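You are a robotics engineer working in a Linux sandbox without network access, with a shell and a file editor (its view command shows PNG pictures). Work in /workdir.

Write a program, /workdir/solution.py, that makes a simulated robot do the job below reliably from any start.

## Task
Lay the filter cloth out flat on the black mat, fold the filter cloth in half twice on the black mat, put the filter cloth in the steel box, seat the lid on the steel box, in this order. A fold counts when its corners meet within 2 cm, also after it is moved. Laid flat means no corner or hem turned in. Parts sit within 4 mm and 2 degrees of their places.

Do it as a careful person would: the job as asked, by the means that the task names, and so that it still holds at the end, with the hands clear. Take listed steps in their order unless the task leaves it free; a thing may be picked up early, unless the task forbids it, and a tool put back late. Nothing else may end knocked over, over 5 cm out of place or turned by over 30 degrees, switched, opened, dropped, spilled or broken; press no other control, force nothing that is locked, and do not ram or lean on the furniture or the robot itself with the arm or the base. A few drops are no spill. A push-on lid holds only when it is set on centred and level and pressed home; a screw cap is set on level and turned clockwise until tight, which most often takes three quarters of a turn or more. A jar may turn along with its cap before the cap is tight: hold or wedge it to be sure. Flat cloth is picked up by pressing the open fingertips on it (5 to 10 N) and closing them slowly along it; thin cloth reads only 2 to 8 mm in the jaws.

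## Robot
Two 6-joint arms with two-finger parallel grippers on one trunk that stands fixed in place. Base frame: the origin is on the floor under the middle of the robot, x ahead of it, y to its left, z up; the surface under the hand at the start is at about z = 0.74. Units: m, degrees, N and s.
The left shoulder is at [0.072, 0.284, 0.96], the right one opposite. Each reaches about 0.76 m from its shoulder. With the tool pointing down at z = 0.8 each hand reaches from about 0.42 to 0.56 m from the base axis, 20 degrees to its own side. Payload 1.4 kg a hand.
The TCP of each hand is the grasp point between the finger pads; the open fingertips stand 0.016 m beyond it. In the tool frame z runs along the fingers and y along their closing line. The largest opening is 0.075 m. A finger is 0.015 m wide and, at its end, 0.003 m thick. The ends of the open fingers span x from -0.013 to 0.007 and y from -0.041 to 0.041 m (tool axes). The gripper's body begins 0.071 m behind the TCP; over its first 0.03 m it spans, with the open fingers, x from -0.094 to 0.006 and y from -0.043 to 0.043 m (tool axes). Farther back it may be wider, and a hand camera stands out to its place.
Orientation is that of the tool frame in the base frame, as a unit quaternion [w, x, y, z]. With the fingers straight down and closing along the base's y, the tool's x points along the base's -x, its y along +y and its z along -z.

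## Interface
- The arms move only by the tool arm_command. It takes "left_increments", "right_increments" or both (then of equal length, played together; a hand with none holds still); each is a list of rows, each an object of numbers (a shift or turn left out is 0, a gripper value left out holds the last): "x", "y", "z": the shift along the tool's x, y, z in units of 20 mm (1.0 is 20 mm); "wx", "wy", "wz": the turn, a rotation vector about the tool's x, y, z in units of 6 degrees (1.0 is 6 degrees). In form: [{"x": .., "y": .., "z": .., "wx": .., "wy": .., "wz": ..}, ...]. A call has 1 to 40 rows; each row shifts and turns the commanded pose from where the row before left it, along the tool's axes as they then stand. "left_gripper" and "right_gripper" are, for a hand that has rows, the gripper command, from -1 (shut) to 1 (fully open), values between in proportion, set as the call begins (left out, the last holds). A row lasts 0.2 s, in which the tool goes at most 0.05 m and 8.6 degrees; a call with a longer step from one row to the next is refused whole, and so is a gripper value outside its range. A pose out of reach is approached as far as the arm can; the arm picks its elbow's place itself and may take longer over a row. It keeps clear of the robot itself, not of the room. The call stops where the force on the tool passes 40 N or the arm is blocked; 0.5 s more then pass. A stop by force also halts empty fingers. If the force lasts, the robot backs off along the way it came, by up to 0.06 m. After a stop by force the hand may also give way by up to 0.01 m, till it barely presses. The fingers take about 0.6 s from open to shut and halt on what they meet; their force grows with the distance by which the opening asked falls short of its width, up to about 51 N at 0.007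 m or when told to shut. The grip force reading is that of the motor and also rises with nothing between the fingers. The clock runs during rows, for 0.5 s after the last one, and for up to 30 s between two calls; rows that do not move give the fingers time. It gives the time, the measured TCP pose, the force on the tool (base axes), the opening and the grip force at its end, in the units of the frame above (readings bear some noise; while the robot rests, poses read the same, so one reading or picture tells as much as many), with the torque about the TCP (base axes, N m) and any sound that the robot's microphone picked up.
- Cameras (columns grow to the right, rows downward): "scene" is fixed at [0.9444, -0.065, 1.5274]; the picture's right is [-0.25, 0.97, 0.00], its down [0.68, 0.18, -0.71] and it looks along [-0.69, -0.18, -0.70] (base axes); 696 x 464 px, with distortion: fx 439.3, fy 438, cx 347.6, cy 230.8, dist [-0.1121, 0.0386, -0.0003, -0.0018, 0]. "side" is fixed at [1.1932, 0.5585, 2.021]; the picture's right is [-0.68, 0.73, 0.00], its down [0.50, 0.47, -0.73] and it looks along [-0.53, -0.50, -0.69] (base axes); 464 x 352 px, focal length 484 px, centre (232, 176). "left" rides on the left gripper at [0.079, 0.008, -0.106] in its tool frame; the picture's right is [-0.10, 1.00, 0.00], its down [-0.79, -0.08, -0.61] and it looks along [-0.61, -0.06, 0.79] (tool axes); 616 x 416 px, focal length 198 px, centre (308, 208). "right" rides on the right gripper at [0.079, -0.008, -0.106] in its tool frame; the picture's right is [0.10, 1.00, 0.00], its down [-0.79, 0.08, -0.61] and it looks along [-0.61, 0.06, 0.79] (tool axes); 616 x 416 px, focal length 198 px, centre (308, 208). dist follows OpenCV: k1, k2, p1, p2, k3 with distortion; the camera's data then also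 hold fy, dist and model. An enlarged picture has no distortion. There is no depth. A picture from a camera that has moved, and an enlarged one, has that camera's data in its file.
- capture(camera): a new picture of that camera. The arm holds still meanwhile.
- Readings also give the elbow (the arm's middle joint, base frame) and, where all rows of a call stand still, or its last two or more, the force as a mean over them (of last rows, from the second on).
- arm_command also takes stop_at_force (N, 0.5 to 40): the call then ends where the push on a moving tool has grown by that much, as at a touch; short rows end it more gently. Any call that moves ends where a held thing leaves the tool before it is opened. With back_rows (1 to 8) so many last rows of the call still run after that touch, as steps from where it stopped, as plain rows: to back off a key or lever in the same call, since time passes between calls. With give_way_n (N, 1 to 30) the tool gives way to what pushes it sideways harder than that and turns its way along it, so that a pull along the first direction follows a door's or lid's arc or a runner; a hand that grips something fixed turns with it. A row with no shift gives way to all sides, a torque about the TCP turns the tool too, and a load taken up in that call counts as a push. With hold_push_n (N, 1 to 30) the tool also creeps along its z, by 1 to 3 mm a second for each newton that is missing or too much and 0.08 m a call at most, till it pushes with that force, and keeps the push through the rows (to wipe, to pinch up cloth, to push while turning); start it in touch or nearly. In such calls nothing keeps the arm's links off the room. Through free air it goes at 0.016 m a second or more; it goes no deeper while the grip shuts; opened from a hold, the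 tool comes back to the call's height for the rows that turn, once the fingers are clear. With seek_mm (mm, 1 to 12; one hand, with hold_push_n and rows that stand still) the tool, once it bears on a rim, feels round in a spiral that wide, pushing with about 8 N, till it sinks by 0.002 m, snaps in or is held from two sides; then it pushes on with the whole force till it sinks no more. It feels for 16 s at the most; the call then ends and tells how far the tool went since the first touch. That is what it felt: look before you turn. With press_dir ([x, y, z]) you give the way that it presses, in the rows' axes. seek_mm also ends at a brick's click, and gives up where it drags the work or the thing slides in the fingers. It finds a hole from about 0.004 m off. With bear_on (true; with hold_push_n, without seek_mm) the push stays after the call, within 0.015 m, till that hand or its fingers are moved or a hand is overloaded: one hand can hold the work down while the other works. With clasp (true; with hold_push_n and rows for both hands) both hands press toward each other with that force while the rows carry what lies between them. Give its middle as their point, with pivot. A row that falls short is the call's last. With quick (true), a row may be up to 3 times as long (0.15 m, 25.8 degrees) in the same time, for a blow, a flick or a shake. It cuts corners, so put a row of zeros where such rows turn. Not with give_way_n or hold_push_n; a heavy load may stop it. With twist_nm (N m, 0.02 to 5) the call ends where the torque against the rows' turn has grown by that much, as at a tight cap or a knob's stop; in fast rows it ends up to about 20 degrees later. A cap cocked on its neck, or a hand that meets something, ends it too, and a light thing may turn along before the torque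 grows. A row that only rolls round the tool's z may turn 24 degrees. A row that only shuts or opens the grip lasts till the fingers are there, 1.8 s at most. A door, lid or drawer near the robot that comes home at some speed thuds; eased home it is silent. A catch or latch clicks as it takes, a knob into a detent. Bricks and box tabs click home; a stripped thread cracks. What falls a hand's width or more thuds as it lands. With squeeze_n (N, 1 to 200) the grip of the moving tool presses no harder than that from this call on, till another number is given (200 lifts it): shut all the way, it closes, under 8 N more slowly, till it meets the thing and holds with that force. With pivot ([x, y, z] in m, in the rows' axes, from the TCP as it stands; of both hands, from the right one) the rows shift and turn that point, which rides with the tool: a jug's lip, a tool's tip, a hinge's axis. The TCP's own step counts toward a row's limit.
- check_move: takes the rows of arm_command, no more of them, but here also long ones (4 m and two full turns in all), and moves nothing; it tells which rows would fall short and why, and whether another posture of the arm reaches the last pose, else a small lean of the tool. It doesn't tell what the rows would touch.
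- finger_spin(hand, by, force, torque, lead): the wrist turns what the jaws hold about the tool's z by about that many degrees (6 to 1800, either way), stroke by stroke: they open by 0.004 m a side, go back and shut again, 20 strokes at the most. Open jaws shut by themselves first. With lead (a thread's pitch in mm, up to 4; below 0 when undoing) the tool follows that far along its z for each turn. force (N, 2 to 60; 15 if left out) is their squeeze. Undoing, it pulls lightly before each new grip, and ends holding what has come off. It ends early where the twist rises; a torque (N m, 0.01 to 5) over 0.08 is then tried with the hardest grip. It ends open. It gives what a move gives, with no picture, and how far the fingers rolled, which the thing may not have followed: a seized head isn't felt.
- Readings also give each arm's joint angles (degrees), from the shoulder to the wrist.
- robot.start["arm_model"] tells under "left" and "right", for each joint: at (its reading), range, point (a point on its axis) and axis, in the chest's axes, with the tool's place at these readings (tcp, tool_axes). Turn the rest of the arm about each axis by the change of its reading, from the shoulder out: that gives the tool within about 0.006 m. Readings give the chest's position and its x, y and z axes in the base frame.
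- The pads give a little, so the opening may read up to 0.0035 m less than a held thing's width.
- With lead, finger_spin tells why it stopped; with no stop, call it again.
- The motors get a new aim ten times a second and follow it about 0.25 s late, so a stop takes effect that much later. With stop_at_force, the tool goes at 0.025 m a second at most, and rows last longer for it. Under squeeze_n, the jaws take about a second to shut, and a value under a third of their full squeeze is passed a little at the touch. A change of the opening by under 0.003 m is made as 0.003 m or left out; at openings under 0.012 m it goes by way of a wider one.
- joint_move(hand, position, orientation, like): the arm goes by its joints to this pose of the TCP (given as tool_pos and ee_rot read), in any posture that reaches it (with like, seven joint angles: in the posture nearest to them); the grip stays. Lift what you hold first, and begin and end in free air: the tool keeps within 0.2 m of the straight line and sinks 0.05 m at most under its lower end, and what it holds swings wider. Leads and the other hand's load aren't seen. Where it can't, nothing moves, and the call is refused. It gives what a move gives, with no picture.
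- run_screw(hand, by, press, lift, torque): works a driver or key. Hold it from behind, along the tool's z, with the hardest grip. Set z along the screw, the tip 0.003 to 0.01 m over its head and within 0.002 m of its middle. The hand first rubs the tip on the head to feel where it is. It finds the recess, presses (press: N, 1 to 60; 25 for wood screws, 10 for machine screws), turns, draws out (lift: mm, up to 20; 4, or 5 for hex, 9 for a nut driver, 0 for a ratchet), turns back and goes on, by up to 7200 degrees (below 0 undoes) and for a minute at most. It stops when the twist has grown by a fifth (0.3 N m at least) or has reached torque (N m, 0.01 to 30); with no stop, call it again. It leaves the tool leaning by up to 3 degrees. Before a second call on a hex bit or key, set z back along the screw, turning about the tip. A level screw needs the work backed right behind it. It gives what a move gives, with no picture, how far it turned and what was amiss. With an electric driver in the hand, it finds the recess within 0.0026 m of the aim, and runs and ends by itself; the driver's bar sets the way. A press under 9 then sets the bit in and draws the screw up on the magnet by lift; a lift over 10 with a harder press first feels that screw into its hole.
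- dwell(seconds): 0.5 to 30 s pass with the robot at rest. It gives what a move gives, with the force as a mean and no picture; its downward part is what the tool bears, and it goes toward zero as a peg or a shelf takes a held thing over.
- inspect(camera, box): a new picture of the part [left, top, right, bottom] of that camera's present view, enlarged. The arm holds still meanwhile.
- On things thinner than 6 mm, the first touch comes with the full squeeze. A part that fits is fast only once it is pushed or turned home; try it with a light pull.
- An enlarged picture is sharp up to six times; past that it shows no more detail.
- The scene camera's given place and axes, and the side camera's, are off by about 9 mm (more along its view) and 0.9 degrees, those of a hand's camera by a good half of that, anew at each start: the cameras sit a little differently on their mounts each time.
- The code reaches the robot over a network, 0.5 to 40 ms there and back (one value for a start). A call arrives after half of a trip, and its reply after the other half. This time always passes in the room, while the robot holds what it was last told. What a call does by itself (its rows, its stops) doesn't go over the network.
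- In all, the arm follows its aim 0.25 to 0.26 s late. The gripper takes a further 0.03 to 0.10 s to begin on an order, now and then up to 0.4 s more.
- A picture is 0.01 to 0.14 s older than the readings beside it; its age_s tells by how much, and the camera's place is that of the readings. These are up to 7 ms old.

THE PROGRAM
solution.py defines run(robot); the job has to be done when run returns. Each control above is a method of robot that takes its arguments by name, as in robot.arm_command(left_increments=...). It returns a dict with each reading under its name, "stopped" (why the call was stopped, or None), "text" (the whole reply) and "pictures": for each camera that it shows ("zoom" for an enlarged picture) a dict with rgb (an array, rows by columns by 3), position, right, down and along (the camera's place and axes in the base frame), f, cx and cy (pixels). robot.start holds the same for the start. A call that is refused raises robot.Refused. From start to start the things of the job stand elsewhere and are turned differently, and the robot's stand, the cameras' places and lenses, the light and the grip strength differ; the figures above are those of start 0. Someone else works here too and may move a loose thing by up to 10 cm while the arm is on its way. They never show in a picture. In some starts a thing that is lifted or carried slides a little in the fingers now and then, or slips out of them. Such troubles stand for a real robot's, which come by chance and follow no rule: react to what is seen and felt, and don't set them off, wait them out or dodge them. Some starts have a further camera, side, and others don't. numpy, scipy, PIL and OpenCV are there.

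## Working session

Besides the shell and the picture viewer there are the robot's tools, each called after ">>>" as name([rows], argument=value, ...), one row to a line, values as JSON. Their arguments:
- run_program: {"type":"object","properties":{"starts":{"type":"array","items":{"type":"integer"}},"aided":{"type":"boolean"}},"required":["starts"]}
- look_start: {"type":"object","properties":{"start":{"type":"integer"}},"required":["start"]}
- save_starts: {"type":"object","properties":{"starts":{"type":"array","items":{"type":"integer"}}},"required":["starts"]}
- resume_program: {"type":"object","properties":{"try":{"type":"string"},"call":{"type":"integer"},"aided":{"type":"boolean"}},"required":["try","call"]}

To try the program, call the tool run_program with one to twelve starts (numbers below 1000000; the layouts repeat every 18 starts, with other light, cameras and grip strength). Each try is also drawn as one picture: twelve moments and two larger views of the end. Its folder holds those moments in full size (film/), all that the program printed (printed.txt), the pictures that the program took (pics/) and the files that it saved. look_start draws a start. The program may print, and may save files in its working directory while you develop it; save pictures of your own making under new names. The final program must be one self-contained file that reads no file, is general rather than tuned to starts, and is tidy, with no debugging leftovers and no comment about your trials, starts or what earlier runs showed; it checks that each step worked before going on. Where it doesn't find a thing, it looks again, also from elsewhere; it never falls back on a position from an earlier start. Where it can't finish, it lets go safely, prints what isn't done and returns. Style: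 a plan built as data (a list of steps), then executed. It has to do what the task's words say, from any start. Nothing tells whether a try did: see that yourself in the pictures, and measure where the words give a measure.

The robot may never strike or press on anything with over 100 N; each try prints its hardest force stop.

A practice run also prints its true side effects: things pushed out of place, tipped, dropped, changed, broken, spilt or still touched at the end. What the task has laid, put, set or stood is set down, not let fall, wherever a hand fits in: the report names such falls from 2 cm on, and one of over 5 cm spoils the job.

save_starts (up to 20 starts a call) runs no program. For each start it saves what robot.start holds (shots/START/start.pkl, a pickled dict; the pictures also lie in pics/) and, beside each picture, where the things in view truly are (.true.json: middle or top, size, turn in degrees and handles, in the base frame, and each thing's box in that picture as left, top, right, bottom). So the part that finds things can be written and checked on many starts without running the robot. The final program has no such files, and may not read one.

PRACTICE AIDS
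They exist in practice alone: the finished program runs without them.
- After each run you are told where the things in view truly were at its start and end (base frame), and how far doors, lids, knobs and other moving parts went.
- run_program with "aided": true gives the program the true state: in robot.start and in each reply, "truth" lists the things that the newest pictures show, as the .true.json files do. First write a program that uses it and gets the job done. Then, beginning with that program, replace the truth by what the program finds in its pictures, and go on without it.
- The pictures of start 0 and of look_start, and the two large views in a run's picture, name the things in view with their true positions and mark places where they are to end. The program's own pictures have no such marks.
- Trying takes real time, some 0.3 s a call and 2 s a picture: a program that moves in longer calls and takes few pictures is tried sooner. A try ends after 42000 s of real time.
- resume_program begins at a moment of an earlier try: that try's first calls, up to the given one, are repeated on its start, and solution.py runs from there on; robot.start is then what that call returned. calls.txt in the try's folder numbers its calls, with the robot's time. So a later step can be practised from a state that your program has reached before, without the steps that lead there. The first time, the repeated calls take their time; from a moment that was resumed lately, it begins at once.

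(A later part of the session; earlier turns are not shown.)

```bash
cd /workdir; cat src/a_geometry.py src/d_motion.py
```

```text
"""Spread a filter cloth on the mat, fold it twice, box it and seat the lid.

Lengths are in metres and angles in radians. Places are held in the mat frame:
the origin is on the floor under the mat's middle, x points to the wall, y to the left.
"""
import re
from collections import Counter, namedtuple
from contextlib import suppress
from functools import cached_property
from itertools import permutations

import cv2
import numpy as np
from scipy.interpolate import interp1d
from scipy.ndimage import gaussian_filter1d, map_coordinates, minimum_filter1d
from scipy.optimize import least_squares
from scipy.spatial.transform import Rotation

rad = np.radians
norm = np.linalg.norm

MAT_Z = 0.742
MAT_HALF = np.array([0.215, 0.200])
TABLE_SIDES = np.array([0.364, 0.455, 0.245, 0.465])
SIDE_NORMALS = np.array([[1., 0, 0], [0, 1, 0], [-1, 0, 0], [0, -1, 0]])
UP = np.array([0., 0, 1])


class Failed(Exception):
    """A step cannot be finished."""


class Spoilt(Failed):
    """A step has failed in a way that leaves the folds in doubt."""


# ---------------------------------------------------------------- geometry

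def turn(vector):
    return cv2.Rodrigues(np.asarray(vector, float))[0]


def turn_vector(matrix):
    return Rotation.from_matrix(matrix).as_rotvec()


def about_z(angle):
    return turn([0, 0, angle])


def unit(vector):
    vector = np.asarray(vector, float)
    return vector / np.maximum(norm(vector, axis=-1, keepdims=True), 1e-12)


def heading(vector):
    return np.arctan2(vector[1], vector[0])


def direction(angle):
    return np.array([np.cos(angle), np.sin(angle)])


def left_of(vector):
    return np.stack([-vector[..., 1], vector[..., 0]], -1)


def wrap(angle, period=2 * np.pi):
    return (angle + period / 2) % period - period / 2


def at(xy, height=0.0):
    """The point at this height over the mat's surface."""
    return np.array([xy[0], xy[1], MAT_Z + height])


class Square:
    """A square block: its middle, the heading of one side, half its side, and the height and slope of its top."""

    def __init__(self, middle, yaw, half, height=0.0, slope=(0.0, 0.0)):
        self.middle, self.yaw, self.half, self.height = np.array(middle[:2]), wrap(yaw, np.pi / 2), half, height
        self.slope = np.array(slope)

    def top(self, xy):
        """The points of its top's plane over these places."""
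        return np.concatenate([xy, MAT_Z + self.height + (xy - self.middle) @ self.slope[:, None]], -1)

    def local(self, points):
        return (np.asarray(points)[..., :2] - self.middle) @ about_z(self.yaw)[:2, :2]

    def corners(self):
        return self.middle + self.half * np.array([[1, 1], [-1, 1], [-1, -1], [1, -1]]) @ about_z(-self.yaw)[:2, :2]

    def outside(self, points):
        """How far the points lie outside the square, seen from above; negative inside."""
        beyond = np.abs(self.local(points)) - self.half
        return norm(np.maximum(beyond, 0), axis=-1) + np.minimum(beyond.max(-1), 0)

    def gaps(self, balls):
        """How far each ball (x, y, z, radius) is from the walls."""
        return np.hypot(self.outside(balls), np.maximum(balls[:, 2] - MAT_Z - self.height, 0)) - balls[:, 3]


# ---------------------------------------------------------------- arm kinematics

SHOULDER_OFFSET, UPPER_ARM, FOREARM, FOREARM_BEND, WRIST_LINK = 0.02, 0.264, 0.25224, rad(13.76), 0.074
WRIST_TO_TCP = np.array([0.044, 0, 0.1663])
TCP_TO_TIP = np.array([-0.001, 0, 0.0185])
FINGERS_DOWN = np.diag([-1., 1, -1])
JOINT_LOW = rad([-140, -80, 26, -84, -80, -113])
JOINT_HIGH = rad([140, 112, 168, 84, 80, 113])


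def chain(q):
    """Elbow, wrist pitch joint, wrist centre, TCP and tool axes, from the arm's foot."""
    swing = about_z(q[0])
    elbow = np.array([SHOULDER_OFFSET + UPPER_ARM * np.sin(q[1]), 0, UPPER_ARM * np.cos(q[1])])
    slope = q[1] + q[2] - FOREARM_BEND
    joint = elbow + FOREARM * np.array([np.sin(slope), 0, np.cos(slope)])
    pitch = swing @ turn([0, q[1] + q[2] + q[3] - np.pi, 0])
    axes = pitch @ turn([q[4], 0, 0]) @ about_z(q[5]) @ FINGERS_DOWN
    wrist = swing @ joint - WRIST_LINK * pitch[:, 2]
    return swing @ elbow, swing @ joint, wrist, wrist + axes @ WRIST_TO_TCP, axes


def solve_chain(tcp, axes):
    """Joint angles for a TCP pose; the elbow angle goes negative where it is too far."""
    wrist = tcp - axes @ WRIST_TO_TCP
    swing = heading(wrist)
    local = about_z(-swing) @ axes @ FINGERS_DOWN
    pitch = np.arctan2(local[0, 2], local[2, 2])
    side = -np.arcsin(np.clip(local[1, 2], -1, 1))
    roll = np.arctan2(local[1, 0], local[1, 1])
    out = np.hypot(*wrist[:2]) + WRIST_LINK * np.sin(pitch) - SHOULDER_OFFSET
    high = wrist[2] + WRIST_LINK * np.cos(pitch)
    cosine = (out ** 2 + high ** 2 - UPPER_ARM ** 2 - FOREARM ** 2) / (2 * UPPER_ARM * FOREARM)
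    bend = np.arccos(np.clip(cosine, -1, 1))
    lift = np.arctan2(out, high) - np.arctan2(FOREARM * np.sin(bend), UPPER_ARM + FOREARM * np.cos(bend))
    elbow = bend + FOREARM_BEND - max(cosine - 1, 0)
    return np.array([swing, lift, elbow, pitch + np.pi - lift - elbow, side, roll])


def stiction(q):
    """How far each joint trails its aim; the shoulder's friction grows with its load."""
    return rad([0.44, max(0.85 + 0.9 * np.sin(q[1]), 0.6), 1.1, 1.25, 1.05, 0.95])


def joint_room(q):
    """The smallest distance of any joint from the end of its working range."""
    return min((q - JOINT_LOW).min(), (JOINT_HIGH - q).min())


# ---------------------------------------------------------------- motion

JOINT_SIGNS = {'left': np.array([-1, 1, 1, 1, 1, 1]), 'right': np.array([1, 1, 1, 1, -1, -1])}
JOINT_STIFFNESS = np.array([80., 80, 80, 10, 10, 10])
JOINT_EASE = np.array([1, 1, 1, 0.5, 0.3, 0.3])
OPEN = 0.075
ROW_TIME = 0.2
GRIPPER_BALLS = np.array([[-0.044, 0, -0.12, 0.04], [-0.066, 0, -0.085, 0.045], [-0.022, 0, -0.085, 0.045],
                          [0.04, 0, -0.105, 0.014], [0.085, 0, -0.112, 0.021], [-0.02, 0, -0.045, 0.032],
                          [-0.008, 0, -0.015, 0.02], [-0.003, 0, 0.005, 0.012]])
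PLATE = np.array([[-0.09, -0.432, 0.795], [0.161, 0.432, 0.858]])
PLATE_MARGINS = np.array([0.017, 0.015, 0.017, 0.017, 0.034, 0.035, 0.015, 0.016, 0.038, 0.038, 0.048])
ARM_GAP = 0.02
ELBOW_SPARE = rad(37)


def grip_axes(facing, tilt=0.0, tilt_heading=None):
    """Tool axes with the camera looking along facing, and the fingers tilted toward tilt_heading."""
    toward = facing if tilt_heading is None else tilt_heading
    return turn(-tilt * np.r_[left_of(direction(toward)), 0]) @ about_z(facing) @ FINGERS_DOWN


def gap_between(balls, others):
    return (norm(balls[:, None, :3] - others[:, :3], axis=2) - balls[:, 3:] - others[:, 3]).min()


def tip_jacobian(q):
    def tip(angles):
        tcp, axes = chain(angles)[3:]
        return tcp + axes @ TCP_TO_TIP
    return np.array([(tip(q + 1e-4 * e) - tip(q)) / 1e-4 for e in np.eye(6)]).T


class Hand:
    """One arm, addressed by the true pose of the point between its fingertips."""

    def __init__(self, name, survey, start, obstacles):
        self.name, self.survey, self.obstacles = name, survey, obstacles
        self.read(start)
        self.aim = self.q.copy()
        self.goal = self.q.copy()
        self.load, self.support, self.burden = np.zeros(6), np.zeros(6), 0.0
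        self.opening, self.astray = OPEN, False

    def read(self, reply):
        angles = np.array(reply[self.name + '_joint angles'])[[0, 1, 3, 4, 5, 6]]
        self.q = rad(angles - [0, 0, 0, 0, 90, 0]) * JOINT_SIGNS[self.name]
        self.width = reply[self.name + '_grip_width']
        self.force = self.survey.stand()[1] @ reply[self.name + '_wrist_force']

    @property
    def foot(self):
        return self.survey.foot_pose(self.name)[0]

    def pose(self, q=None):
        tcp, axes = self.survey.tool_pose(self.name, self.q if q is None else q)
        return tcp + axes @ TCP_TO_TIP, axes

    @property
    def tip(self):
        return self.pose()[0]

    def joints(self, tip, axes):
        return self.survey.joints_for(self.name, tip - axes @ TCP_TO_TIP, axes)

    def crowding(self, q):
        """How far each part of the hand intrudes on the room kept round the robot, the table and the things on it."""
        balls = self.balls(q)[-11:]
        shift, swing = self.survey.stand()
        centres = (balls[:, :3] - shift) @ swing
        gaps = [norm(centres - np.clip(centres, *PLATE), axis=1) - balls[:, 3] - PLATE_MARGINS,
                norm(balls[3:, :2] - self.foot[:2], axis=1) - balls[3:, 3] - 0.07,
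                balls[:-3, 2] - balls[:-3, 3] - MAT_Z - 0.015]
        gaps += [thing.gaps(balls[:-2]) - 0.013 for thing in self.obstacles.values()]
        return np.maximum(-np.concatenate(gaps), 0)

    def can_take(self, q, intrusion=0.0):
        return joint_room(q) > rad(2) and self.crowding(q).max() <= intrusion

    def reach(self, tip, axes, guess=None, hinge=None):
        """Joint angles that put the fingertips there, the axes turned as little as need be, and that about the hinge."""
        def misfit(q):
            place, actual = self.pose(q)
            error = turn_vector(actual @ axes.T)
            error = error if hinge is None else error - 0.7 * (error @ hinge) * hinge
            return np.r_[(place - tip) / 0.0005, error / rad(10), self.crowding(q) / 0.001]

        low, high = JOINT_LOW + rad(2), JOINT_HIGH - rad(2)
        low[2] = np.interp(tip[2] - MAT_Z, [0.035, 0.08], [low[2], ELBOW_SPARE + rad(2)])  # a stretched arm shakes
        q = self.joints(tip, axes)
        guess = q if guess is None else guess
        if self.can_take(q) and q[2] > low[2] and abs(q[5] - guess[5]) < np.pi:
            return q
        return least_squares(misfit, np.clip(guess, low + 0.01, high - 0.01), bounds=(low, high), ftol=1e-3,
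                             max_nfev=60).x

    def shifted(self, q, tip):
        """Joint angles near these that bring the fingertips to this place nearby."""
        for _ in range(3):
            slopes = self.survey.foot_pose(self.name)[1] @ tip_jacobian(q) * JOINT_EASE
            step = slopes.T @ np.linalg.solve(slopes @ slopes.T + 1e-4 * np.eye(3), tip - self.pose(q)[0])
            q = np.clip(q + JOINT_EASE * step, JOINT_LOW - rad(2), JOINT_HIGH + rad(2))
        return q

    def outward(self, xy):
        return heading(np.asarray(xy)[:2] - self.foot[:2])

    def balls(self, q=None):
        """Balls (x, y, z, radius) that cover the arm; the last eight are the hand."""
        q = (self.q if q is None else q) + self.survey.x[self.survey.part[self.name]][:6]
        elbow, joint, wrist, tcp, axes = chain(q)
        motor = wrist + 0.055 * np.cross(about_z(q[0])[:, 1], unit(joint - wrist))
        centres = np.vstack([np.linspace(0 * elbow, elbow, 6), np.linspace(elbow, joint, 6), wrist, motor,
                             tcp + GRIPPER_BALLS[:, :3] @ axes.T])
        foot, lean = self.survey.foot_pose(self.name)
        return np.c_[foot + centres @ lean.T, np.r_[np.full(14, 0.042), GRIPPER_BALLS[:, 3]]]

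    def fingers(self, q, opening):
        """Balls that cover the fingers at this opening."""
        tip, axes = self.pose(q)
        return np.array([np.r_[tip + axes @ [x, side * (opening / 2 + y), z], radius] for side in (1, -1)
                         for x, y, z, radius in ((0, 0, -0.006, 0.008), (-0.004, 0.002, -0.024, 0.012),
                                                 (-0.01, 0.004, -0.045, 0.018))])

    def bearing(self, force, q=None):
        """The joint offsets with which the fingertips exert this force."""
        return tip_jacobian(self.q if q is None else q).T @ (self.survey.stand()[1].T @ force) / JOINT_STIFFNESS

    def aims_along(self, path, load):
        """Joint aims that make the sticking joints follow the path, bear the hand's burden and end with this load."""
        usual = stiction(self.q)
        lead = np.clip(self.aim - self.q - self.load - self.support, -1.8 * usual, 1.8 * usual)
        ways = first_ways = np.sign(lead)
        surplus = np.maximum(np.abs(lead) - usual, -rad(0.15)) * (np.abs(lead) > 0.6 * usual) * (not self.load.any())
        driven, last, aims = np.zeros(6, bool), self.q, []
        for k, q in enumerate(path):
            moves, presses = np.abs(q - last) > rad(0.1), np.abs(load) > 0.5 * usual
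            ways = np.where(presses, np.sign(load), np.where(moves, np.sign(q - last), ways))
            driven, last = driven | moves | presses, np.where(moves, q, last)
            kept = (ways == first_ways) * (np.abs(q - self.q) < rad(15)) * ~presses
            lead = lead + driven * np.clip(ways * (stiction(q) + kept * surplus) - lead, -rad(1.6), rad(1.6))
            share = min((k + 1) / max(len(path) - 1, 1), 1)
            self.support = self.bearing(self.burden * UP, q) if self.burden else np.zeros(6)
            aims.append(q + lead + self.support + self.load + share * (load - self.load))
        return aims


def row_between(before, after):
    """The row that leads from one set of joint angles to another."""
    (tcp, axes), (next_tcp, next_axes) = chain(before)[3:], chain(after)[3:]
    numbers = np.r_[axes.T @ (next_tcp - tcp) / 0.02, turn_vector(axes.T @ next_axes) / rad(6)]
    return dict(zip(('x', 'y', 'z', 'wx', 'wy', 'wz'), numbers.tolist()))


def row_length(before, after):
    """That row's share of the longest step allowed."""
    numbers = list(row_between(before, after).values())
    return max(norm(numbers[:3]) * 0.02 / 0.049, norm(numbers[3:]) * 6 / 8.4)


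def short_steps(before, after):
    """The way between two sets of joint angles for each hand, cut into steps that a row can make."""
    parts = int(np.ceil(max(row_length(a, b) for a, b in zip(before, after))))
    if parts <= 1:
        return [after]
    stops = np.linspace(before, after, parts + 1)
    return [step for a, b in zip(stops, stops[1:]) for step in short_steps(a, b)]


def paced(path):
    """The path (steps by hands by joints), slowed where it is fast and eased in and out."""
    lengths = np.array([max(max(row_length(a, b) for a, b in zip(before, after)), np.abs(after - before).max() / rad(13))
                        for before, after in zip(path, path[1:])])
    gone = np.cumsum(lengths) - lengths / 2
    allowed = np.minimum(np.sqrt(0.04 + np.minimum(0.5 * gone, 0.22 * (lengths.sum() - gone))), 0.86)
    times = np.r_[0, np.cumsum(np.maximum(lengths / allowed, 1))]
    return interp1d(times, path, axis=0)(np.linspace(0, times[-1], int(np.ceil(times[-1] - 0.01)) + 1))


class Rig:
    """Both arms and all cameras."""

    def __init__(self, robot, survey):
        self.robot, self.survey, self.obstacles, self.time = robot, survey, {}, 0.0
        self.left, self.right = self.hands = [Hand(name, survey, robot.start, self.obstacles) for name in HANDS]

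    def other(self, hand):
        return self.right if hand is self.left else self.left

    def hidden(self, view):
        """Where the robot may stand between the camera and the table."""
        mask = np.uint8(~view.clear_of_gripper())
        shift, swing = self.survey.stand()
        plate = np.array([[x, y, z] for x in np.linspace(*PLATE[:, 0], 3) for y in np.linspace(*PLATE[:, 1], 9)
                          for z in PLATE[:, 2]]) @ swing.T + shift
        plate = plate[(plate - view.place) @ view.axes[:, 2] > 0.05]
        if len(plate):
            cv2.fillConvexPoly(mask, cv2.convexHull(np.int32(view.project(plate))), 1)
        for hand in self.hands:
            for ball in hand.balls()[:0 if hand.name == view.camera else None]:
                depth = (ball[:3] - view.place) @ view.axes[:, 2]
                if depth > 0.1:
                    radius = (ball[3] + 0.022) * view.focal[0] * norm(ball[:3] - view.place) / depth ** 2
                    cv2.circle(mask, tuple(int(n) for n in view.project(ball[:3])), int(radius), 1, -1)
        return mask > 0

    def read(self, reply):
        for hand in self.hands:
            hand.read(reply)
        self.time = reply['time_s']
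        return reply

    def anchor(self, hand):
        """Make the pose where the hand is its commanded pose, which is unknown after a row fell short."""
        q = hand.q.copy()
        tcp, axes = chain(q)[3:]
        angles = np.degrees(q * JOINT_SIGNS[hand.name]) + [0, 0, 0, 0, 90, 0]
        with suppress(self.robot.Refused):
            self.read(self.robot.joint_move(hand=hand.name, position=(self.survey.foot[hand.name] + tcp).tolist(),
                                            orientation=np.roll(Rotation.from_matrix(axes).as_quat(), 1).tolist(),
                                            like=np.insert(angles, 2, 0).tolist()))
            hand.aim, hand.astray = q, False
        note('anchor', hand.name, not hand.astray)

    def command(self, steps, **arguments):
        """One call that leads the hands' aims through these steps; its reply, and the number of rows that ran."""
        for hand, aims in steps.items():
            arguments[hand.name + '_increments'] = [row_between(a, b) for a, b in zip([hand.aim] + aims, aims)]
        reply = self.read(self.robot.arm_command(**arguments))
        short = dict(re.findall(r'(\w+) hand out of reach.*?row (\d+)', reply['text'])) if len(steps) == 2 else {}
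        count = min([len(aims)] + [int(row) for row in short.values()])
        for hand, aims in steps.items():
            hand.aim, hand.astray = aims[count - 1], hand.astray or hand.name in short
            if reply['stopped']:
                hand.aim, hand.goal, hand.astray = hand.q.copy(), hand.q.copy(), False
                hand.load, hand.support = np.zeros(6), np.zeros(6)
            adrift = hand.opening > 0 and np.abs(hand.aim - hand.q - hand.load).max() > rad(4)
            if (hand.astray or adrift) and hand.tip[2] > MAT_Z + 0.025:
                self.anchor(hand)
        return reply, count

    def set_jaws(self, openings):
        for hand, opening in openings.items():
            hand.opening = opening
        return {hand.name + '_gripper': float(2 * opening / OPEN - 1) for hand, opening in openings.items()}

    def play(self, paths, openings=None, loads=None, **options):
        """Run joint paths of equal length; False if the robot stopped short of their end."""
        hands, aims = list(paths), []
        path = paced(np.stack([[hand.q] + list(paths[hand]) for hand in hands], 1))
        for k, hand in enumerate(hands):
            load = (loads or {}).get(hand, np.zeros(6))
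            aims.append(hand.aims_along(list(path[1:, k]) + [path[-1, k]], load))
            hand.goal, hand.load = path[-1, k], load
        steps = [np.array([hand.aim for hand in hands])]
        for step in np.stack(aims, 1):
            steps += short_steps(steps[-1], step)
        steps, jaws, setbacks = steps[1:], self.set_jaws(openings or {}), 0
        while steps:
            chunk = (short_steps(np.array([hand.aim for hand in hands]), steps[0]) + steps[1:])
            reply, count = self.command({hand: [step[k] for step in chunk[:40]] for k, hand in enumerate(hands)},
                                        **jaws, **options)
            setbacks += count < len(chunk[:40])
            if reply['stopped'] or 'meet the other arm' in reply['text'] or setbacks > 3:
                return False
            steps, jaws = chunk[count:], {}
        return True

    def skirt(self, before, after, depth=3):
        """The step from one set of joint angles to the next, with more stops where it would cut close by something."""
        middle = {hand: (before[hand] + q) / 2 for hand, q in after.items()}
        cutting = [hand for hand, q in middle.items() if hand.crowding(q).max() > 0.007]
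        if not cutting or not depth:
            return [after]
        for hand in cutting:
            place = (hand.pose(before[hand])[0] + hand.pose(after[hand])[0]) / 2
            middle[hand] = hand.reach(place, hand.pose(middle[hand])[1], middle[hand])
        if any(hand.crowding(middle[hand]).max() > 0.007 for hand in cutting):
            return [after]
        return self.skirt(before, middle, depth - 1) + self.skirt(middle, after, depth - 1)

    def trace(self, routes, speed, rows=1, arcs=False):
        """Joint paths that lead the fingertips in step through lists of joint angles, straight or round the shoulder."""
        steps = [{hand: hand.q for hand in routes}]
        stops = {hand: [(hand.pose(q)[0], q) for q in [hand.q] + route] for hand, route in routes.items()}
        for k in range(len(next(iter(routes.values())))):
            legs = {hand: stop[k] + stop[k + 1] for hand, stop in stops.items()}
            count = max(max(norm(end - tip) / (speed * ROW_TIME), np.abs(end_q - q).max() / rad(12))
                        for tip, q, end, end_q in legs.values())
            for share in np.linspace(0, 1, max(int(np.ceil(count)), rows) + 1)[1:]:
                step = {}
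                for hand, (tip, q, end, end_q) in legs.items():
                    place = tip + share * (end - tip)
                    if arcs:
                        radii = norm(np.array([tip, end])[:, :2] - hand.foot[:2], axis=1)
                        place[:2] = hand.foot[:2] + np.interp(share, [0, 1], radii) * direction(hand.outward(place))
                    step[hand] = hand.shifted(q + share * (end_q - q), place)
                    if share < 1 and hand.crowding(step[hand]).max() > 0.003:
                        step[hand] = hand.reach(place, hand.pose(step[hand])[1], step[hand])
                steps += self.skirt(steps[-1], step)
        return {hand: [step[hand] for step in steps[1:]] for hand in routes}

    def line(self, routes, speed=0.2, rows=1, **extras):
        return self.play(self.trace(routes, speed, rows), **extras)

    def swing(self, goals, **extras):
        """Go to these joint angles by the shortest way."""
        count = int(max(np.abs(q - hand.q).max() / rad(12) for hand, q in goals.items())) + 2
        return self.play({hand: np.linspace(hand.q, q, count)[1:] for hand, q in goals.items()}, **extras)

    def travel(self, goals, **extras):
        """Go through free air to these joint angles, one hand waiting for the other where they would meet."""
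        paths = self.trace({hand: [q] for hand, q in goals.items()}, 0.25, arcs=True)
        count = len(next(iter(paths.values())))
        balls = [[hand.balls(q) for q in [hand.q] + paths.get(hand, [hand.q] * count)] for hand in self.hands]

        def steps(wait):
            return np.clip(np.arange(count + abs(wait) + 1)[:, None] - np.maximum([wait, -wait], 0), 0, count)

        def gap(wait):
            return min(gap_between(balls[0][i], balls[1][j]) for i, j in steps(wait))

        wait = max((0, -count // 2, count // 2, -count, count), key=lambda wait: min(gap(wait), ARM_GAP))
        went = self.play({hand: [([hand.q] + paths[hand])[k] for k in ks[1:]]
                          for hand, ks in zip(self.hands, steps(wait).T) if hand in goals}, **extras)
        return went or all(norm(hand.tip - hand.pose(q)[0]) < 0.035 for hand, q in goals.items())

    def settle(self, hands, within=0.003, tries=2):
        """Nudge the joints until the fingertips rest where they were last sent."""
        for _ in range(tries):
            astray = [hand for hand in hands if norm(hand.tip - hand.pose(hand.goal)[0]) > within]
            if astray:
                self.play({hand: [hand.goal] for hand in astray})

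    def grip(self, openings, rows=2, **options):
        """Set the fingers' openings while the arms keep their aim."""
        self.command({hand: [hand.aim] * rows for hand in openings}, **self.set_jaws(openings), **options)

    def rest(self, seconds):
        self.read(self.robot.dwell(seconds=seconds))

    def look(self, camera):
        """A new picture; that of a hand camera is fitted to the mat."""
        for pause in (0, 1.0):
            if pause:
                self.rest(pause)
            view = self.survey.view(camera, self.robot.capture(camera=camera)['pictures'][camera])
            view.registered = camera not in HANDS or self.survey.register(view)
            if view.registered:
                break
        view.hidden = self.hidden(view)
        return view

    def glance(self, hand):
        """A new picture of a hand's camera, placed by the arm's readings alone."""
        return self.survey.view(hand.name, self.robot.capture(camera=hand.name)['pictures'][hand.name])

    def zoom(self, view, points, margin=0.0):
        """An enlarged picture, from where the view was taken, of the part round these points."""
        spots = np.array([point + margin * np.array([x, y, 0]) for point in points for x in (-1, 1) for y in (-1, 1)])
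        pixels, size = view.project(spots), np.array(view.rgb.shape[1::-1])
        span = size * np.clip((np.ptp(pixels, axis=0) / size).max(), 1 / 6, 1)
        corner = np.clip((pixels.min(0) + pixels.max(0) - span) / 2, 0, size - span)
        box = [int(n) for n in np.r_[corner, corner + span]]
        close = self.survey.view(view.camera, self.robot.inspect(camera=view.camera, box=box)['pictures']['zoom'])
        close.place, close.axes = view.place, view.axes
        close.hidden = self.hidden(close)
        return close

    def fixed_views(self, points, margin=0.0):
        """Enlarged pictures of these points from the cameras that stand in the room."""
        return [self.zoom(self.survey.view(*start), points, margin) for start in self.survey.fixed.items()]

    def close_views(self, hands, points, margin):
        """Enlarged pictures of these points from the cameras in the room and those of these hands."""
        return self.fixed_views(points, margin) + [self.zoom(self.look(hand.name), points, margin) for hand in hands]
```

```bash
cd /workdir; cat src/g_cloth_hands.py
```

```text
# ---------------------------------------------------------------- handling the cloth

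CLOTH_SIDE = 0.318
LAYER = 0.002
SCOOP_OPENINGS = {1: 0.034, 2: 0.04, 4: 0.058}
SCOOP_STEPS = {1: 0.0013, 2: 0.0024, 4: 0.005}
SCOOP_LEADS = {1: 0.0, 2: 0.008, 4: 0.012}
SCOOP_DEPTH = 0.62
JAW_SPEED = 0.026
PRESS_FORCE = 2.0
HOVER = 0.09
HOLDING = 0.0011
DOUBLED = 0.00205


def side_of(hand):
    return 1 if hand.name == 'left' else -1


def upright(hand, tip, facing=None, tilt=0.0):
    """Joint angles for this place with the fingers pointing down as nearly as they can, facing so or as now."""
    way = hand.outward(tip)
    roll = np.clip(hand.q[5] if facing is None else facing - way, JOINT_LOW[5], JOINT_HIGH[5])
    guess = np.r_[hand.joints(tip, grip_axes(way, tilt))[:5], roll]
    return hand.reach(tip, grip_axes(way + roll, tilt, way), guess, np.r_[left_of(direction(way)), 0])


def watch_pose(hand, xy):
    """A pose high by the shoulder from which the hand's camera sees this place clear of the fingers."""
    way, far = hand.outward(xy), norm(xy - hand.foot[:2])
    tilt = np.clip(np.arctan2(far - 0.13, 0.45) - rad(8), rad(12), rad(45))
    return upright(hand, at(hand.foot[:2] + 0.24 * direction(way), 0.33), way, tilt)


def park_pose(hand):
    """A pose off to the arm's own side, out of the other's way and of the cameras' view."""
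    way = hand.outward((0, 0)) / 4 + side_of(hand) * rad(55)
    return upright(hand, at(hand.foot[:2] + 0.27 * direction(way), 0.3), way, rad(20))


def tipped(toward, angle):
    """The turn that tips this level direction downward."""
    return turn(np.r_[left_of(toward), 0] * angle)


class Scoop:
    """A grasp in which one finger holds the cloth down and the other sweeps a corner over the mat up against it."""

    press, aims, margin, narrowest, slide, across, thinnest = 3.0, 2, 0.006, 0.014, 0.85, 0.0, HOLDING

    def __init__(self, hand, xy, bisector, layers, swing, side, least_tilt):
        self.hand, self.bisector, self.layers, self.least_tilt = hand, bisector, layers, least_tilt
        self.opening, self.step, self.lead = SCOOP_OPENINGS[layers], SCOOP_STEPS[layers], SCOOP_LEADS[layers]
        self.swing = swing
        self.inward = direction(heading(bisector) + self.across + swing)
        self.facing = hand.outward(xy) + wrap(heading(self.inward) + side * np.pi / 2 - hand.outward(xy))
        self.aim_at(xy)

    def aim_at(self, xy):
        """Take this as the place to be grasped, and tilt the fingers until the arm has room to spare there."""
        hand, self.xy = self.hand, xy
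        for self.tilt in np.arange(self.least_tilt, rad(49), rad(2)):
            self.place()
            self.axes = grip_axes(self.facing, self.tilt)
            self.q = hand.joints(at(self.middle), self.leaning(0))
            lifted = hand.joints(at(self.pinch, 0.015), self.leaning(1))
            self.possible = hand.can_take(self.q) and joint_room(lifted) > rad(2)
            if self.possible and min(self.q[2], lifted[2]) > ELBOW_SPARE:
                break
        fingers = hand.fingers(self.q, self.opening)
        self.possible = self.possible and all(thing.gaps(fingers).min() > 0.004 for thing in hand.obstacles.values())
        self.balls = hand.balls(self.q)
        self.cost = (self.tilt / rad(30)) ** 2 + (self.swing / rad(25)) ** 2

    def place(self):
        """Set where the open fingers come down, and where they meet."""
        heel = min(self.tilt / rad(12), 1) * 0.008 * direction(self.facing)
        self.middle = (self.xy + heel + self.inward * (self.opening / 2 - self.margin)
                       + self.opening / 2 * (self.bisector - self.inward * (self.inward @ self.bisector)))
        self.pinch = self.middle + self.opening / 2 * self.inward

    @property
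    def home(self):
        """Where the shut jaws put the corner back as it lay."""
        return self.xy + SCOOP_DEPTH * self.opening * self.bisector

    def leaning(self, shut):
        """Axes that keep the outer finger on the mat and the inner one on the cloth when the jaws are so far shut."""
        return tipped(self.inward, -self.step / max((1 - shut) * self.opening, self.narrowest)) @ self.axes

    def pose(self, height, xy=None, shut=0.0):
        drop = self.step * min((1 - shut) * self.opening / self.narrowest, 1)
        tip = at(self.middle if xy is None else xy, height + 0.005 * np.sin(self.tilt) + drop / 2)
        return self.hand.reach(tip, self.leaning(shut), self.q, self.axes[:, 1])

    def sighted(self, view, within):
        """Where a view from close by shows the place to be taken; None if it is not there."""
        outline = cloth_outline([view])
        if not len(outline.points):
            return None
        corners = [corner.handle for corner in outline.corners if corner.inward @ self.bisector > 0.3]
        places = sorted(corners, key=lambda xy: norm(xy - self.xy)) + [outline.points[outline.nearest(self.xy)]]
        return next((xy for xy in places if norm(xy - self.xy) < within), None)

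    def aimed(self, view, within):
        xy = self.sighted(view, within)
        if xy is not None:
            self.aim_at(xy)
        return xy is not None

    def miss(self):
        return self.hand.tip[:2] - self.middle

    def amiss(self, rig):
        return not -0.007 < self.miss() @ self.inward < 0.004 or norm(self.miss()) > 0.008

    def sweeping(self, shares):
        """Joint aims with which the sticking joints slide the fingers to their meeting place, as the jaws shut so far."""
        hand, start = self.hand, self.hand.tip[:2]
        path = np.array([self.pose(-0.003, start + shut * (self.pinch - start), shut) for shut in shares])
        moves, usual = path[-1] - path[0], stiction(hand.q)
        ways = np.where(np.abs(moves) > rad(0.5), np.sign(moves), np.sign(hand.aim - hand.q))
        pull = hand.bearing(np.r_[self.inward, 0])
        pull = pull * self.lead / norm(hand.pose(hand.q + pull)[0] - hand.tip)
        hand.goal, hand.load = path[-1], hand.load + pull
        return list(path + hand.load + ways * usual * np.where(ways * hand.load < 0, self.slide, 1))

    def lifting(self, stops):
        """Joint angles for stops that are so far inward of the pinch, so high, and point so far toward the cloth."""
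        route = [self.hand.q]
        for inward, height, lean in stops:
            route.append(self.hand.reach(at(self.pinch + inward * self.bisector, height),
                                         tipped(self.bisector, -rad(lean)) @ self.axes, route[-1], self.axes[:, 0]))
        return route[1:]

    def hem(self, toward):
        """The heading of the corner's hem that runs more nearly that way."""
        angle = wrap(heading(toward) - heading(self.bisector))
        return heading(toward) - angle + np.copysign(np.pi / 4, angle)

    def carrying(self, hem, yaw, over, bend):
        """Axes that keep a line of this heading level, the cloth yawed, turned over about it and bent at the tips."""
        body = left_of(direction(hem)) * np.sign(left_of(direction(hem)) @ self.bisector)
        return about_z(yaw) @ tipped(body, over) @ tipped(self.inward, bend - np.pi / 2) @ self.axes


class TipScoop(Scoop):
    """A scoop of a square corner whose tip is turned in."""

    def sighted(self, view, within):
        outline = cloth_outline([view])
        corner = outline.square_corner(outline.nearest(self.xy)) if len(outline.points) > 200 else None
        if corner and corner.doubt < 20 and norm(corner.handle - self.xy) < within:
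            return corner.handle
        return super().sighted(view, within)


class EdgeScoop(Scoop):
    """A scoop of a place on the cloth's edge, the bisector standing square to it."""

    def sighted(self, view, within):
        outline = cloth_outline([view])
        xy = outline.crossing(self.xy, self.bisector) if len(outline.points) else None
        return xy if xy is not None and norm(xy - self.xy) < within else None


class Pinch(Scoop):
    """A grasp in which both fingers press on the cloth, either side of the bisector, and gather it up."""

    press, aims, across, inset = 7.0, 1, np.pi / 2, 0.05

    def place(self):
        self.middle = self.pinch = self.xy + self.inset * self.bisector
        self.step = 0.0


class LinePinch(Pinch, EdgeScoop):
    """A pinch at the end of a printed line."""

    aims, inset = 4, 0.018

    def amiss(self, rig):
        """Whether the fingertips, where they have come down, are off the edge or off the line between them."""
        across, tip = left_of(self.bisector), self.hand.tip
        line = printed_line([rig.glance(self.hand)], tip[:2], self.bisector, (0.0, 0.02), tip[2] - MAT_Z, 0.009)
        note('   line', self.hand.name[0], None if line is None else np.array([(line - self.xy) @ across, (tip[:2] - line) @ across]))
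        if line is not None:
            self.xy = self.xy + ((line - self.xy) @ across) * across
            self.place()
        return not -0.007 < self.miss() @ self.bisector < 0.004 or abs(self.miss() @ across) > 0.0015


class Stroke(Scoop):
    """A press on the top layer, from which the fingertips draw it along the bisector."""

    press, aims = 2.0, 1

    def place(self):
        self.middle = self.pinch = self.xy
        self.opening, self.step, self.lead = 0.018, 0.0, 0.0

    def draw(self, rig, length):
        """Aim farther and farther along, until the fingertips have slid so far; then lift them."""
        hand, start, ahead = self.hand, self.hand.tip[:2], length
        while (left := length - (hand.tip[:2] - start) @ self.bisector) > 0.0015 and ahead < length + 0.03:
            self.pinch, ahead = start + ahead * self.bisector, ahead + max(0.6 * left, 0.002)
            rig.command({hand: list(np.linspace(hand.aim, self.sweeping([0, 1])[-1], 4)[1:])})
            note('   drawn', np.array([(hand.tip[:2] - start) @ self.bisector, (hand.tip[:2] - start) @ left_of(self.bisector), hand.tip[2] - MAT_Z]))
        rig.line({hand: [self.pose(0.04, hand.tip[:2])]}, speed=0.08)


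def scoop_options(hand, corner, layers=1, tilts=(0,), swings=(0, 15, -15, 30, -30), kind=Scoop):
    """The scoops of this corner that the hand can make, the easiest first."""
    options = [kind(hand, corner.xy, corner.inward, layers, rad(swing), side, rad(tilt))
               for swing in swings for side in (1, -1) for tilt in tilts]
    return sorted((scoop for scoop in options if scoop.possible), key=lambda scoop: scoop.cost)


def touch_down(rig, scoops):
    """Set the open fingertips on their places, again where they miss."""
    rig.line({s.hand: [s.pose(0.024)] for s in scoops}, rows=3)
    astray, leads = scoops, dict.fromkeys(scoops, 0.0)
    for left in reversed(range(scoops[0].aims)):
        rig.line({s.hand: [s.pose(0.009, s.middle + leads[s])] for s in astray}, rows=2)
        rig.line({s.hand: [s.pose(-0.003, s.middle + leads[s])] for s in astray}, speed=0.02,
                 loads={s.hand: s.hand.bearing(-s.press * UP) for s in astray})
        note(' miss', *[np.array([s.miss() @ s.bisector, s.miss() @ left_of(s.bisector)]) for s in astray])
        astray = [s for s in astray if s.amiss(rig)]
        if not left or not astray:
            break
        leads = {s: leads[s] - 0.7 * s.miss() for s in astray}
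        rig.line({s.hand: [s.pose(0.02, s.middle + leads[s])] for s in astray}, rows=2)


def sweep(rig, scoops):
    """Shut the jaws slowly while each hand follows the place where its fingers are to meet."""
    closed = JAW_SPEED * ROW_TIME * np.arange(max(s.opening for s in scoops) / JAW_SPEED / ROW_TIME + 2)
    aims = {s.hand: s.sweeping(np.minimum(closed / s.opening, 1)) for s in scoops}
    rig.command({hand: list(np.linspace(hand.aim, path[0], 3)[1:]) for hand, path in aims.items()})
    stage_scoop('ready', scoops)
    rig.command({hand: path[1:] for hand, path in aims.items()}, **rig.set_jaws(dict.fromkeys(aims, 0.0)), squeeze_n=30)
    if max(hand.width for hand in aims) > 0.006:
        rig.rest(0.5)
    note('  swept', *[f'w{s.hand.width * 1e4:.0f} lag {(s.pinch - s.hand.tip[:2]) @ s.inward * 1e3:.0f} z{(s.hand.tip[2] - MAT_Z) * 1e3:.1f}' for s in scoops])
    stage_scoop('shut', scoops)
    for scoop in scoops:
        scoop.pinch = scoop.hand.tip[:2]
    rig.line({s.hand: [s.pose(0.016, s.pinch, 1)] for s in scoops}, speed=0.1)


def take(rig, scoops, within=0.025):
    """Look closely, set the open fingers down and sweep the cloth up; whether all hands hold it."""
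    idle = {hand: park_pose(hand) for hand in rig.hands if all(s.hand is not hand for s in scoops) and hand.opening}
    for tried, steeper in enumerate((1.0, 1.4, 0.5)):
        if not rig.travel({s.hand: s.pose(HOVER) for s in scoops} | idle, openings={s.hand: s.opening for s in scoops}):
            return False
        idle = {}
        for scoop in scoops:
            scoop.step *= steeper
            if not scoop.aimed(rig.look(scoop.hand.name), within + 0.01 * tried):
                note('aim failed')
                return False
        touch_down(rig, scoops)
        note(*[f'press {s.hand.name[0]} {(s.xy * 1e3).round()} in {np.degrees(heading(s.inward)):.0f} face {np.degrees(s.facing):.0f} tilt {np.degrees(s.tilt):.0f} z{(s.hand.tip[2] - MAT_Z) * 1e3:.0f} off {s.miss() @ s.bisector * 1e3:.0f},{s.miss() @ left_of(s.bisector) * 1e3:.0f} F{s.hand.force[2]:.0f} step {s.step * 1e3:.1f} |' for s in scoops])
        stage_scoop('down', scoops)
        sweep(rig, scoops)
        stage_scoop('held', scoops)
        scoops = [s for s in scoops if s.hand.width < s.thinnest]
        if not scoops:
            return True
        rig.line({s.hand: [s.pose(0.008, s.home, 1)] for s in scoops}, speed=0.05)
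        let_go(rig, [scoop.hand for scoop in scoops])
    return False


def left_behind(rig, scoop, beyond):
    """Whether a layer sticks out so far beyond the outer finger, now that the hand has lifted the corner."""
    view, (tip, axes) = rig.glance(scoop.hand), scoop.hand.pose()
    outer = -axes[:, 1] * np.sign(scoop.axes[:2, 1] @ scoop.inward)
    edge = largest_patch(cloth_pixels(view))[0][:, ::-1]
    stage_left(scoop, ((view.rays(edge) - unit(tip - view.place)) @ outer).max(initial=0))
    return ((view.rays(edge) - unit(tip - view.place)) @ outer > beyond).sum() > 5


def lay_back(rig, scoops):
    """Put scooped corners back where they lay."""
    rig.line({s.hand: [s.pose(0.035, s.pinch, 1), s.pose(0.01, s.home, 1)] for s in scoops}, speed=0.1)
    let_go(rig, [scoop.hand for scoop in scoops])


def let_go(rig, hands, opening=0.018):
    """Open the fingers a little and draw them back off the cloth."""
    rig.grip(dict.fromkeys(hands, opening), rows=2)
    routes = {}
    for hand in hands:
        tip, axes = hand.pose()
        routes[hand] = [hand.reach(tip - back * axes[:, 2] + up * UP, axes, hand.q)
                        for back, up in ((0.024, 0.006), (0.04, 0.03))]
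    rig.line(routes, speed=0.12)


def pinch_anywhere(rig, outline):
    """Pinch the cloth up where it is deepest and a hand gets at it; that hand, or None."""
    depth = cv2.distanceTransform(np.uint8(outline.mask), cv2.DIST_L2, 3)[::12, ::12]
    cells = np.argwhere(depth > 8)
    for xy in TABLE_GRID.place(12 * cells[np.argsort(-depth[tuple(cells.T)])])[:80]:
        hand = min(rig.hands, key=lambda hand: norm(xy - hand.foot[:2]))
        low, high = (upright(hand, at(xy, height), hand.outward(xy)) for height in (0.002, 0.12))
        clear = all(thing.gaps(hand.fingers(low, 0.04)).min() > 0.006 for thing in rig.obstacles.values())
        if clear and not rig.obstacles['lid'].outside(xy) < 0 and norm(hand.pose(low)[0] - at(xy)) < 0.006:
            rig.travel({hand: high, rig.other(hand): park_pose(rig.other(hand))}, openings={hand: 0.04})
            rig.line({hand: [upright(hand, at(xy, 0.03))]}, speed=0.12)
            rig.line({hand: [low]}, speed=0.03, loads={hand: hand.bearing(-PRESS_FORCE * UP, low)})
            rig.grip({hand: 0.0}, rows=9, squeeze_n=30)
            rig.line({hand: [high]}, speed=0.12)
            return hand if hand.width > HOLDING else None
    return None


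def put_down(rig):
    """Lower whatever the hands still hold to just over the mat, and let it go."""
    for hand in rig.hands:
        if hand.opening == 0 and hand.width > HOLDING and hand.tip[2] > MAT_Z + 0.04:
            side = side_of(hand)
            place = np.clip(hand.tip[:2] * [1, side], [-0.12, 0.08], [0.05, 0.14]) * [1, side]
            rig.line({hand: [upright(hand, at(place, 0.015))]}, speed=0.15)
        if hand.opening == 0:
            let_go(rig, [hand], 0.03)
```

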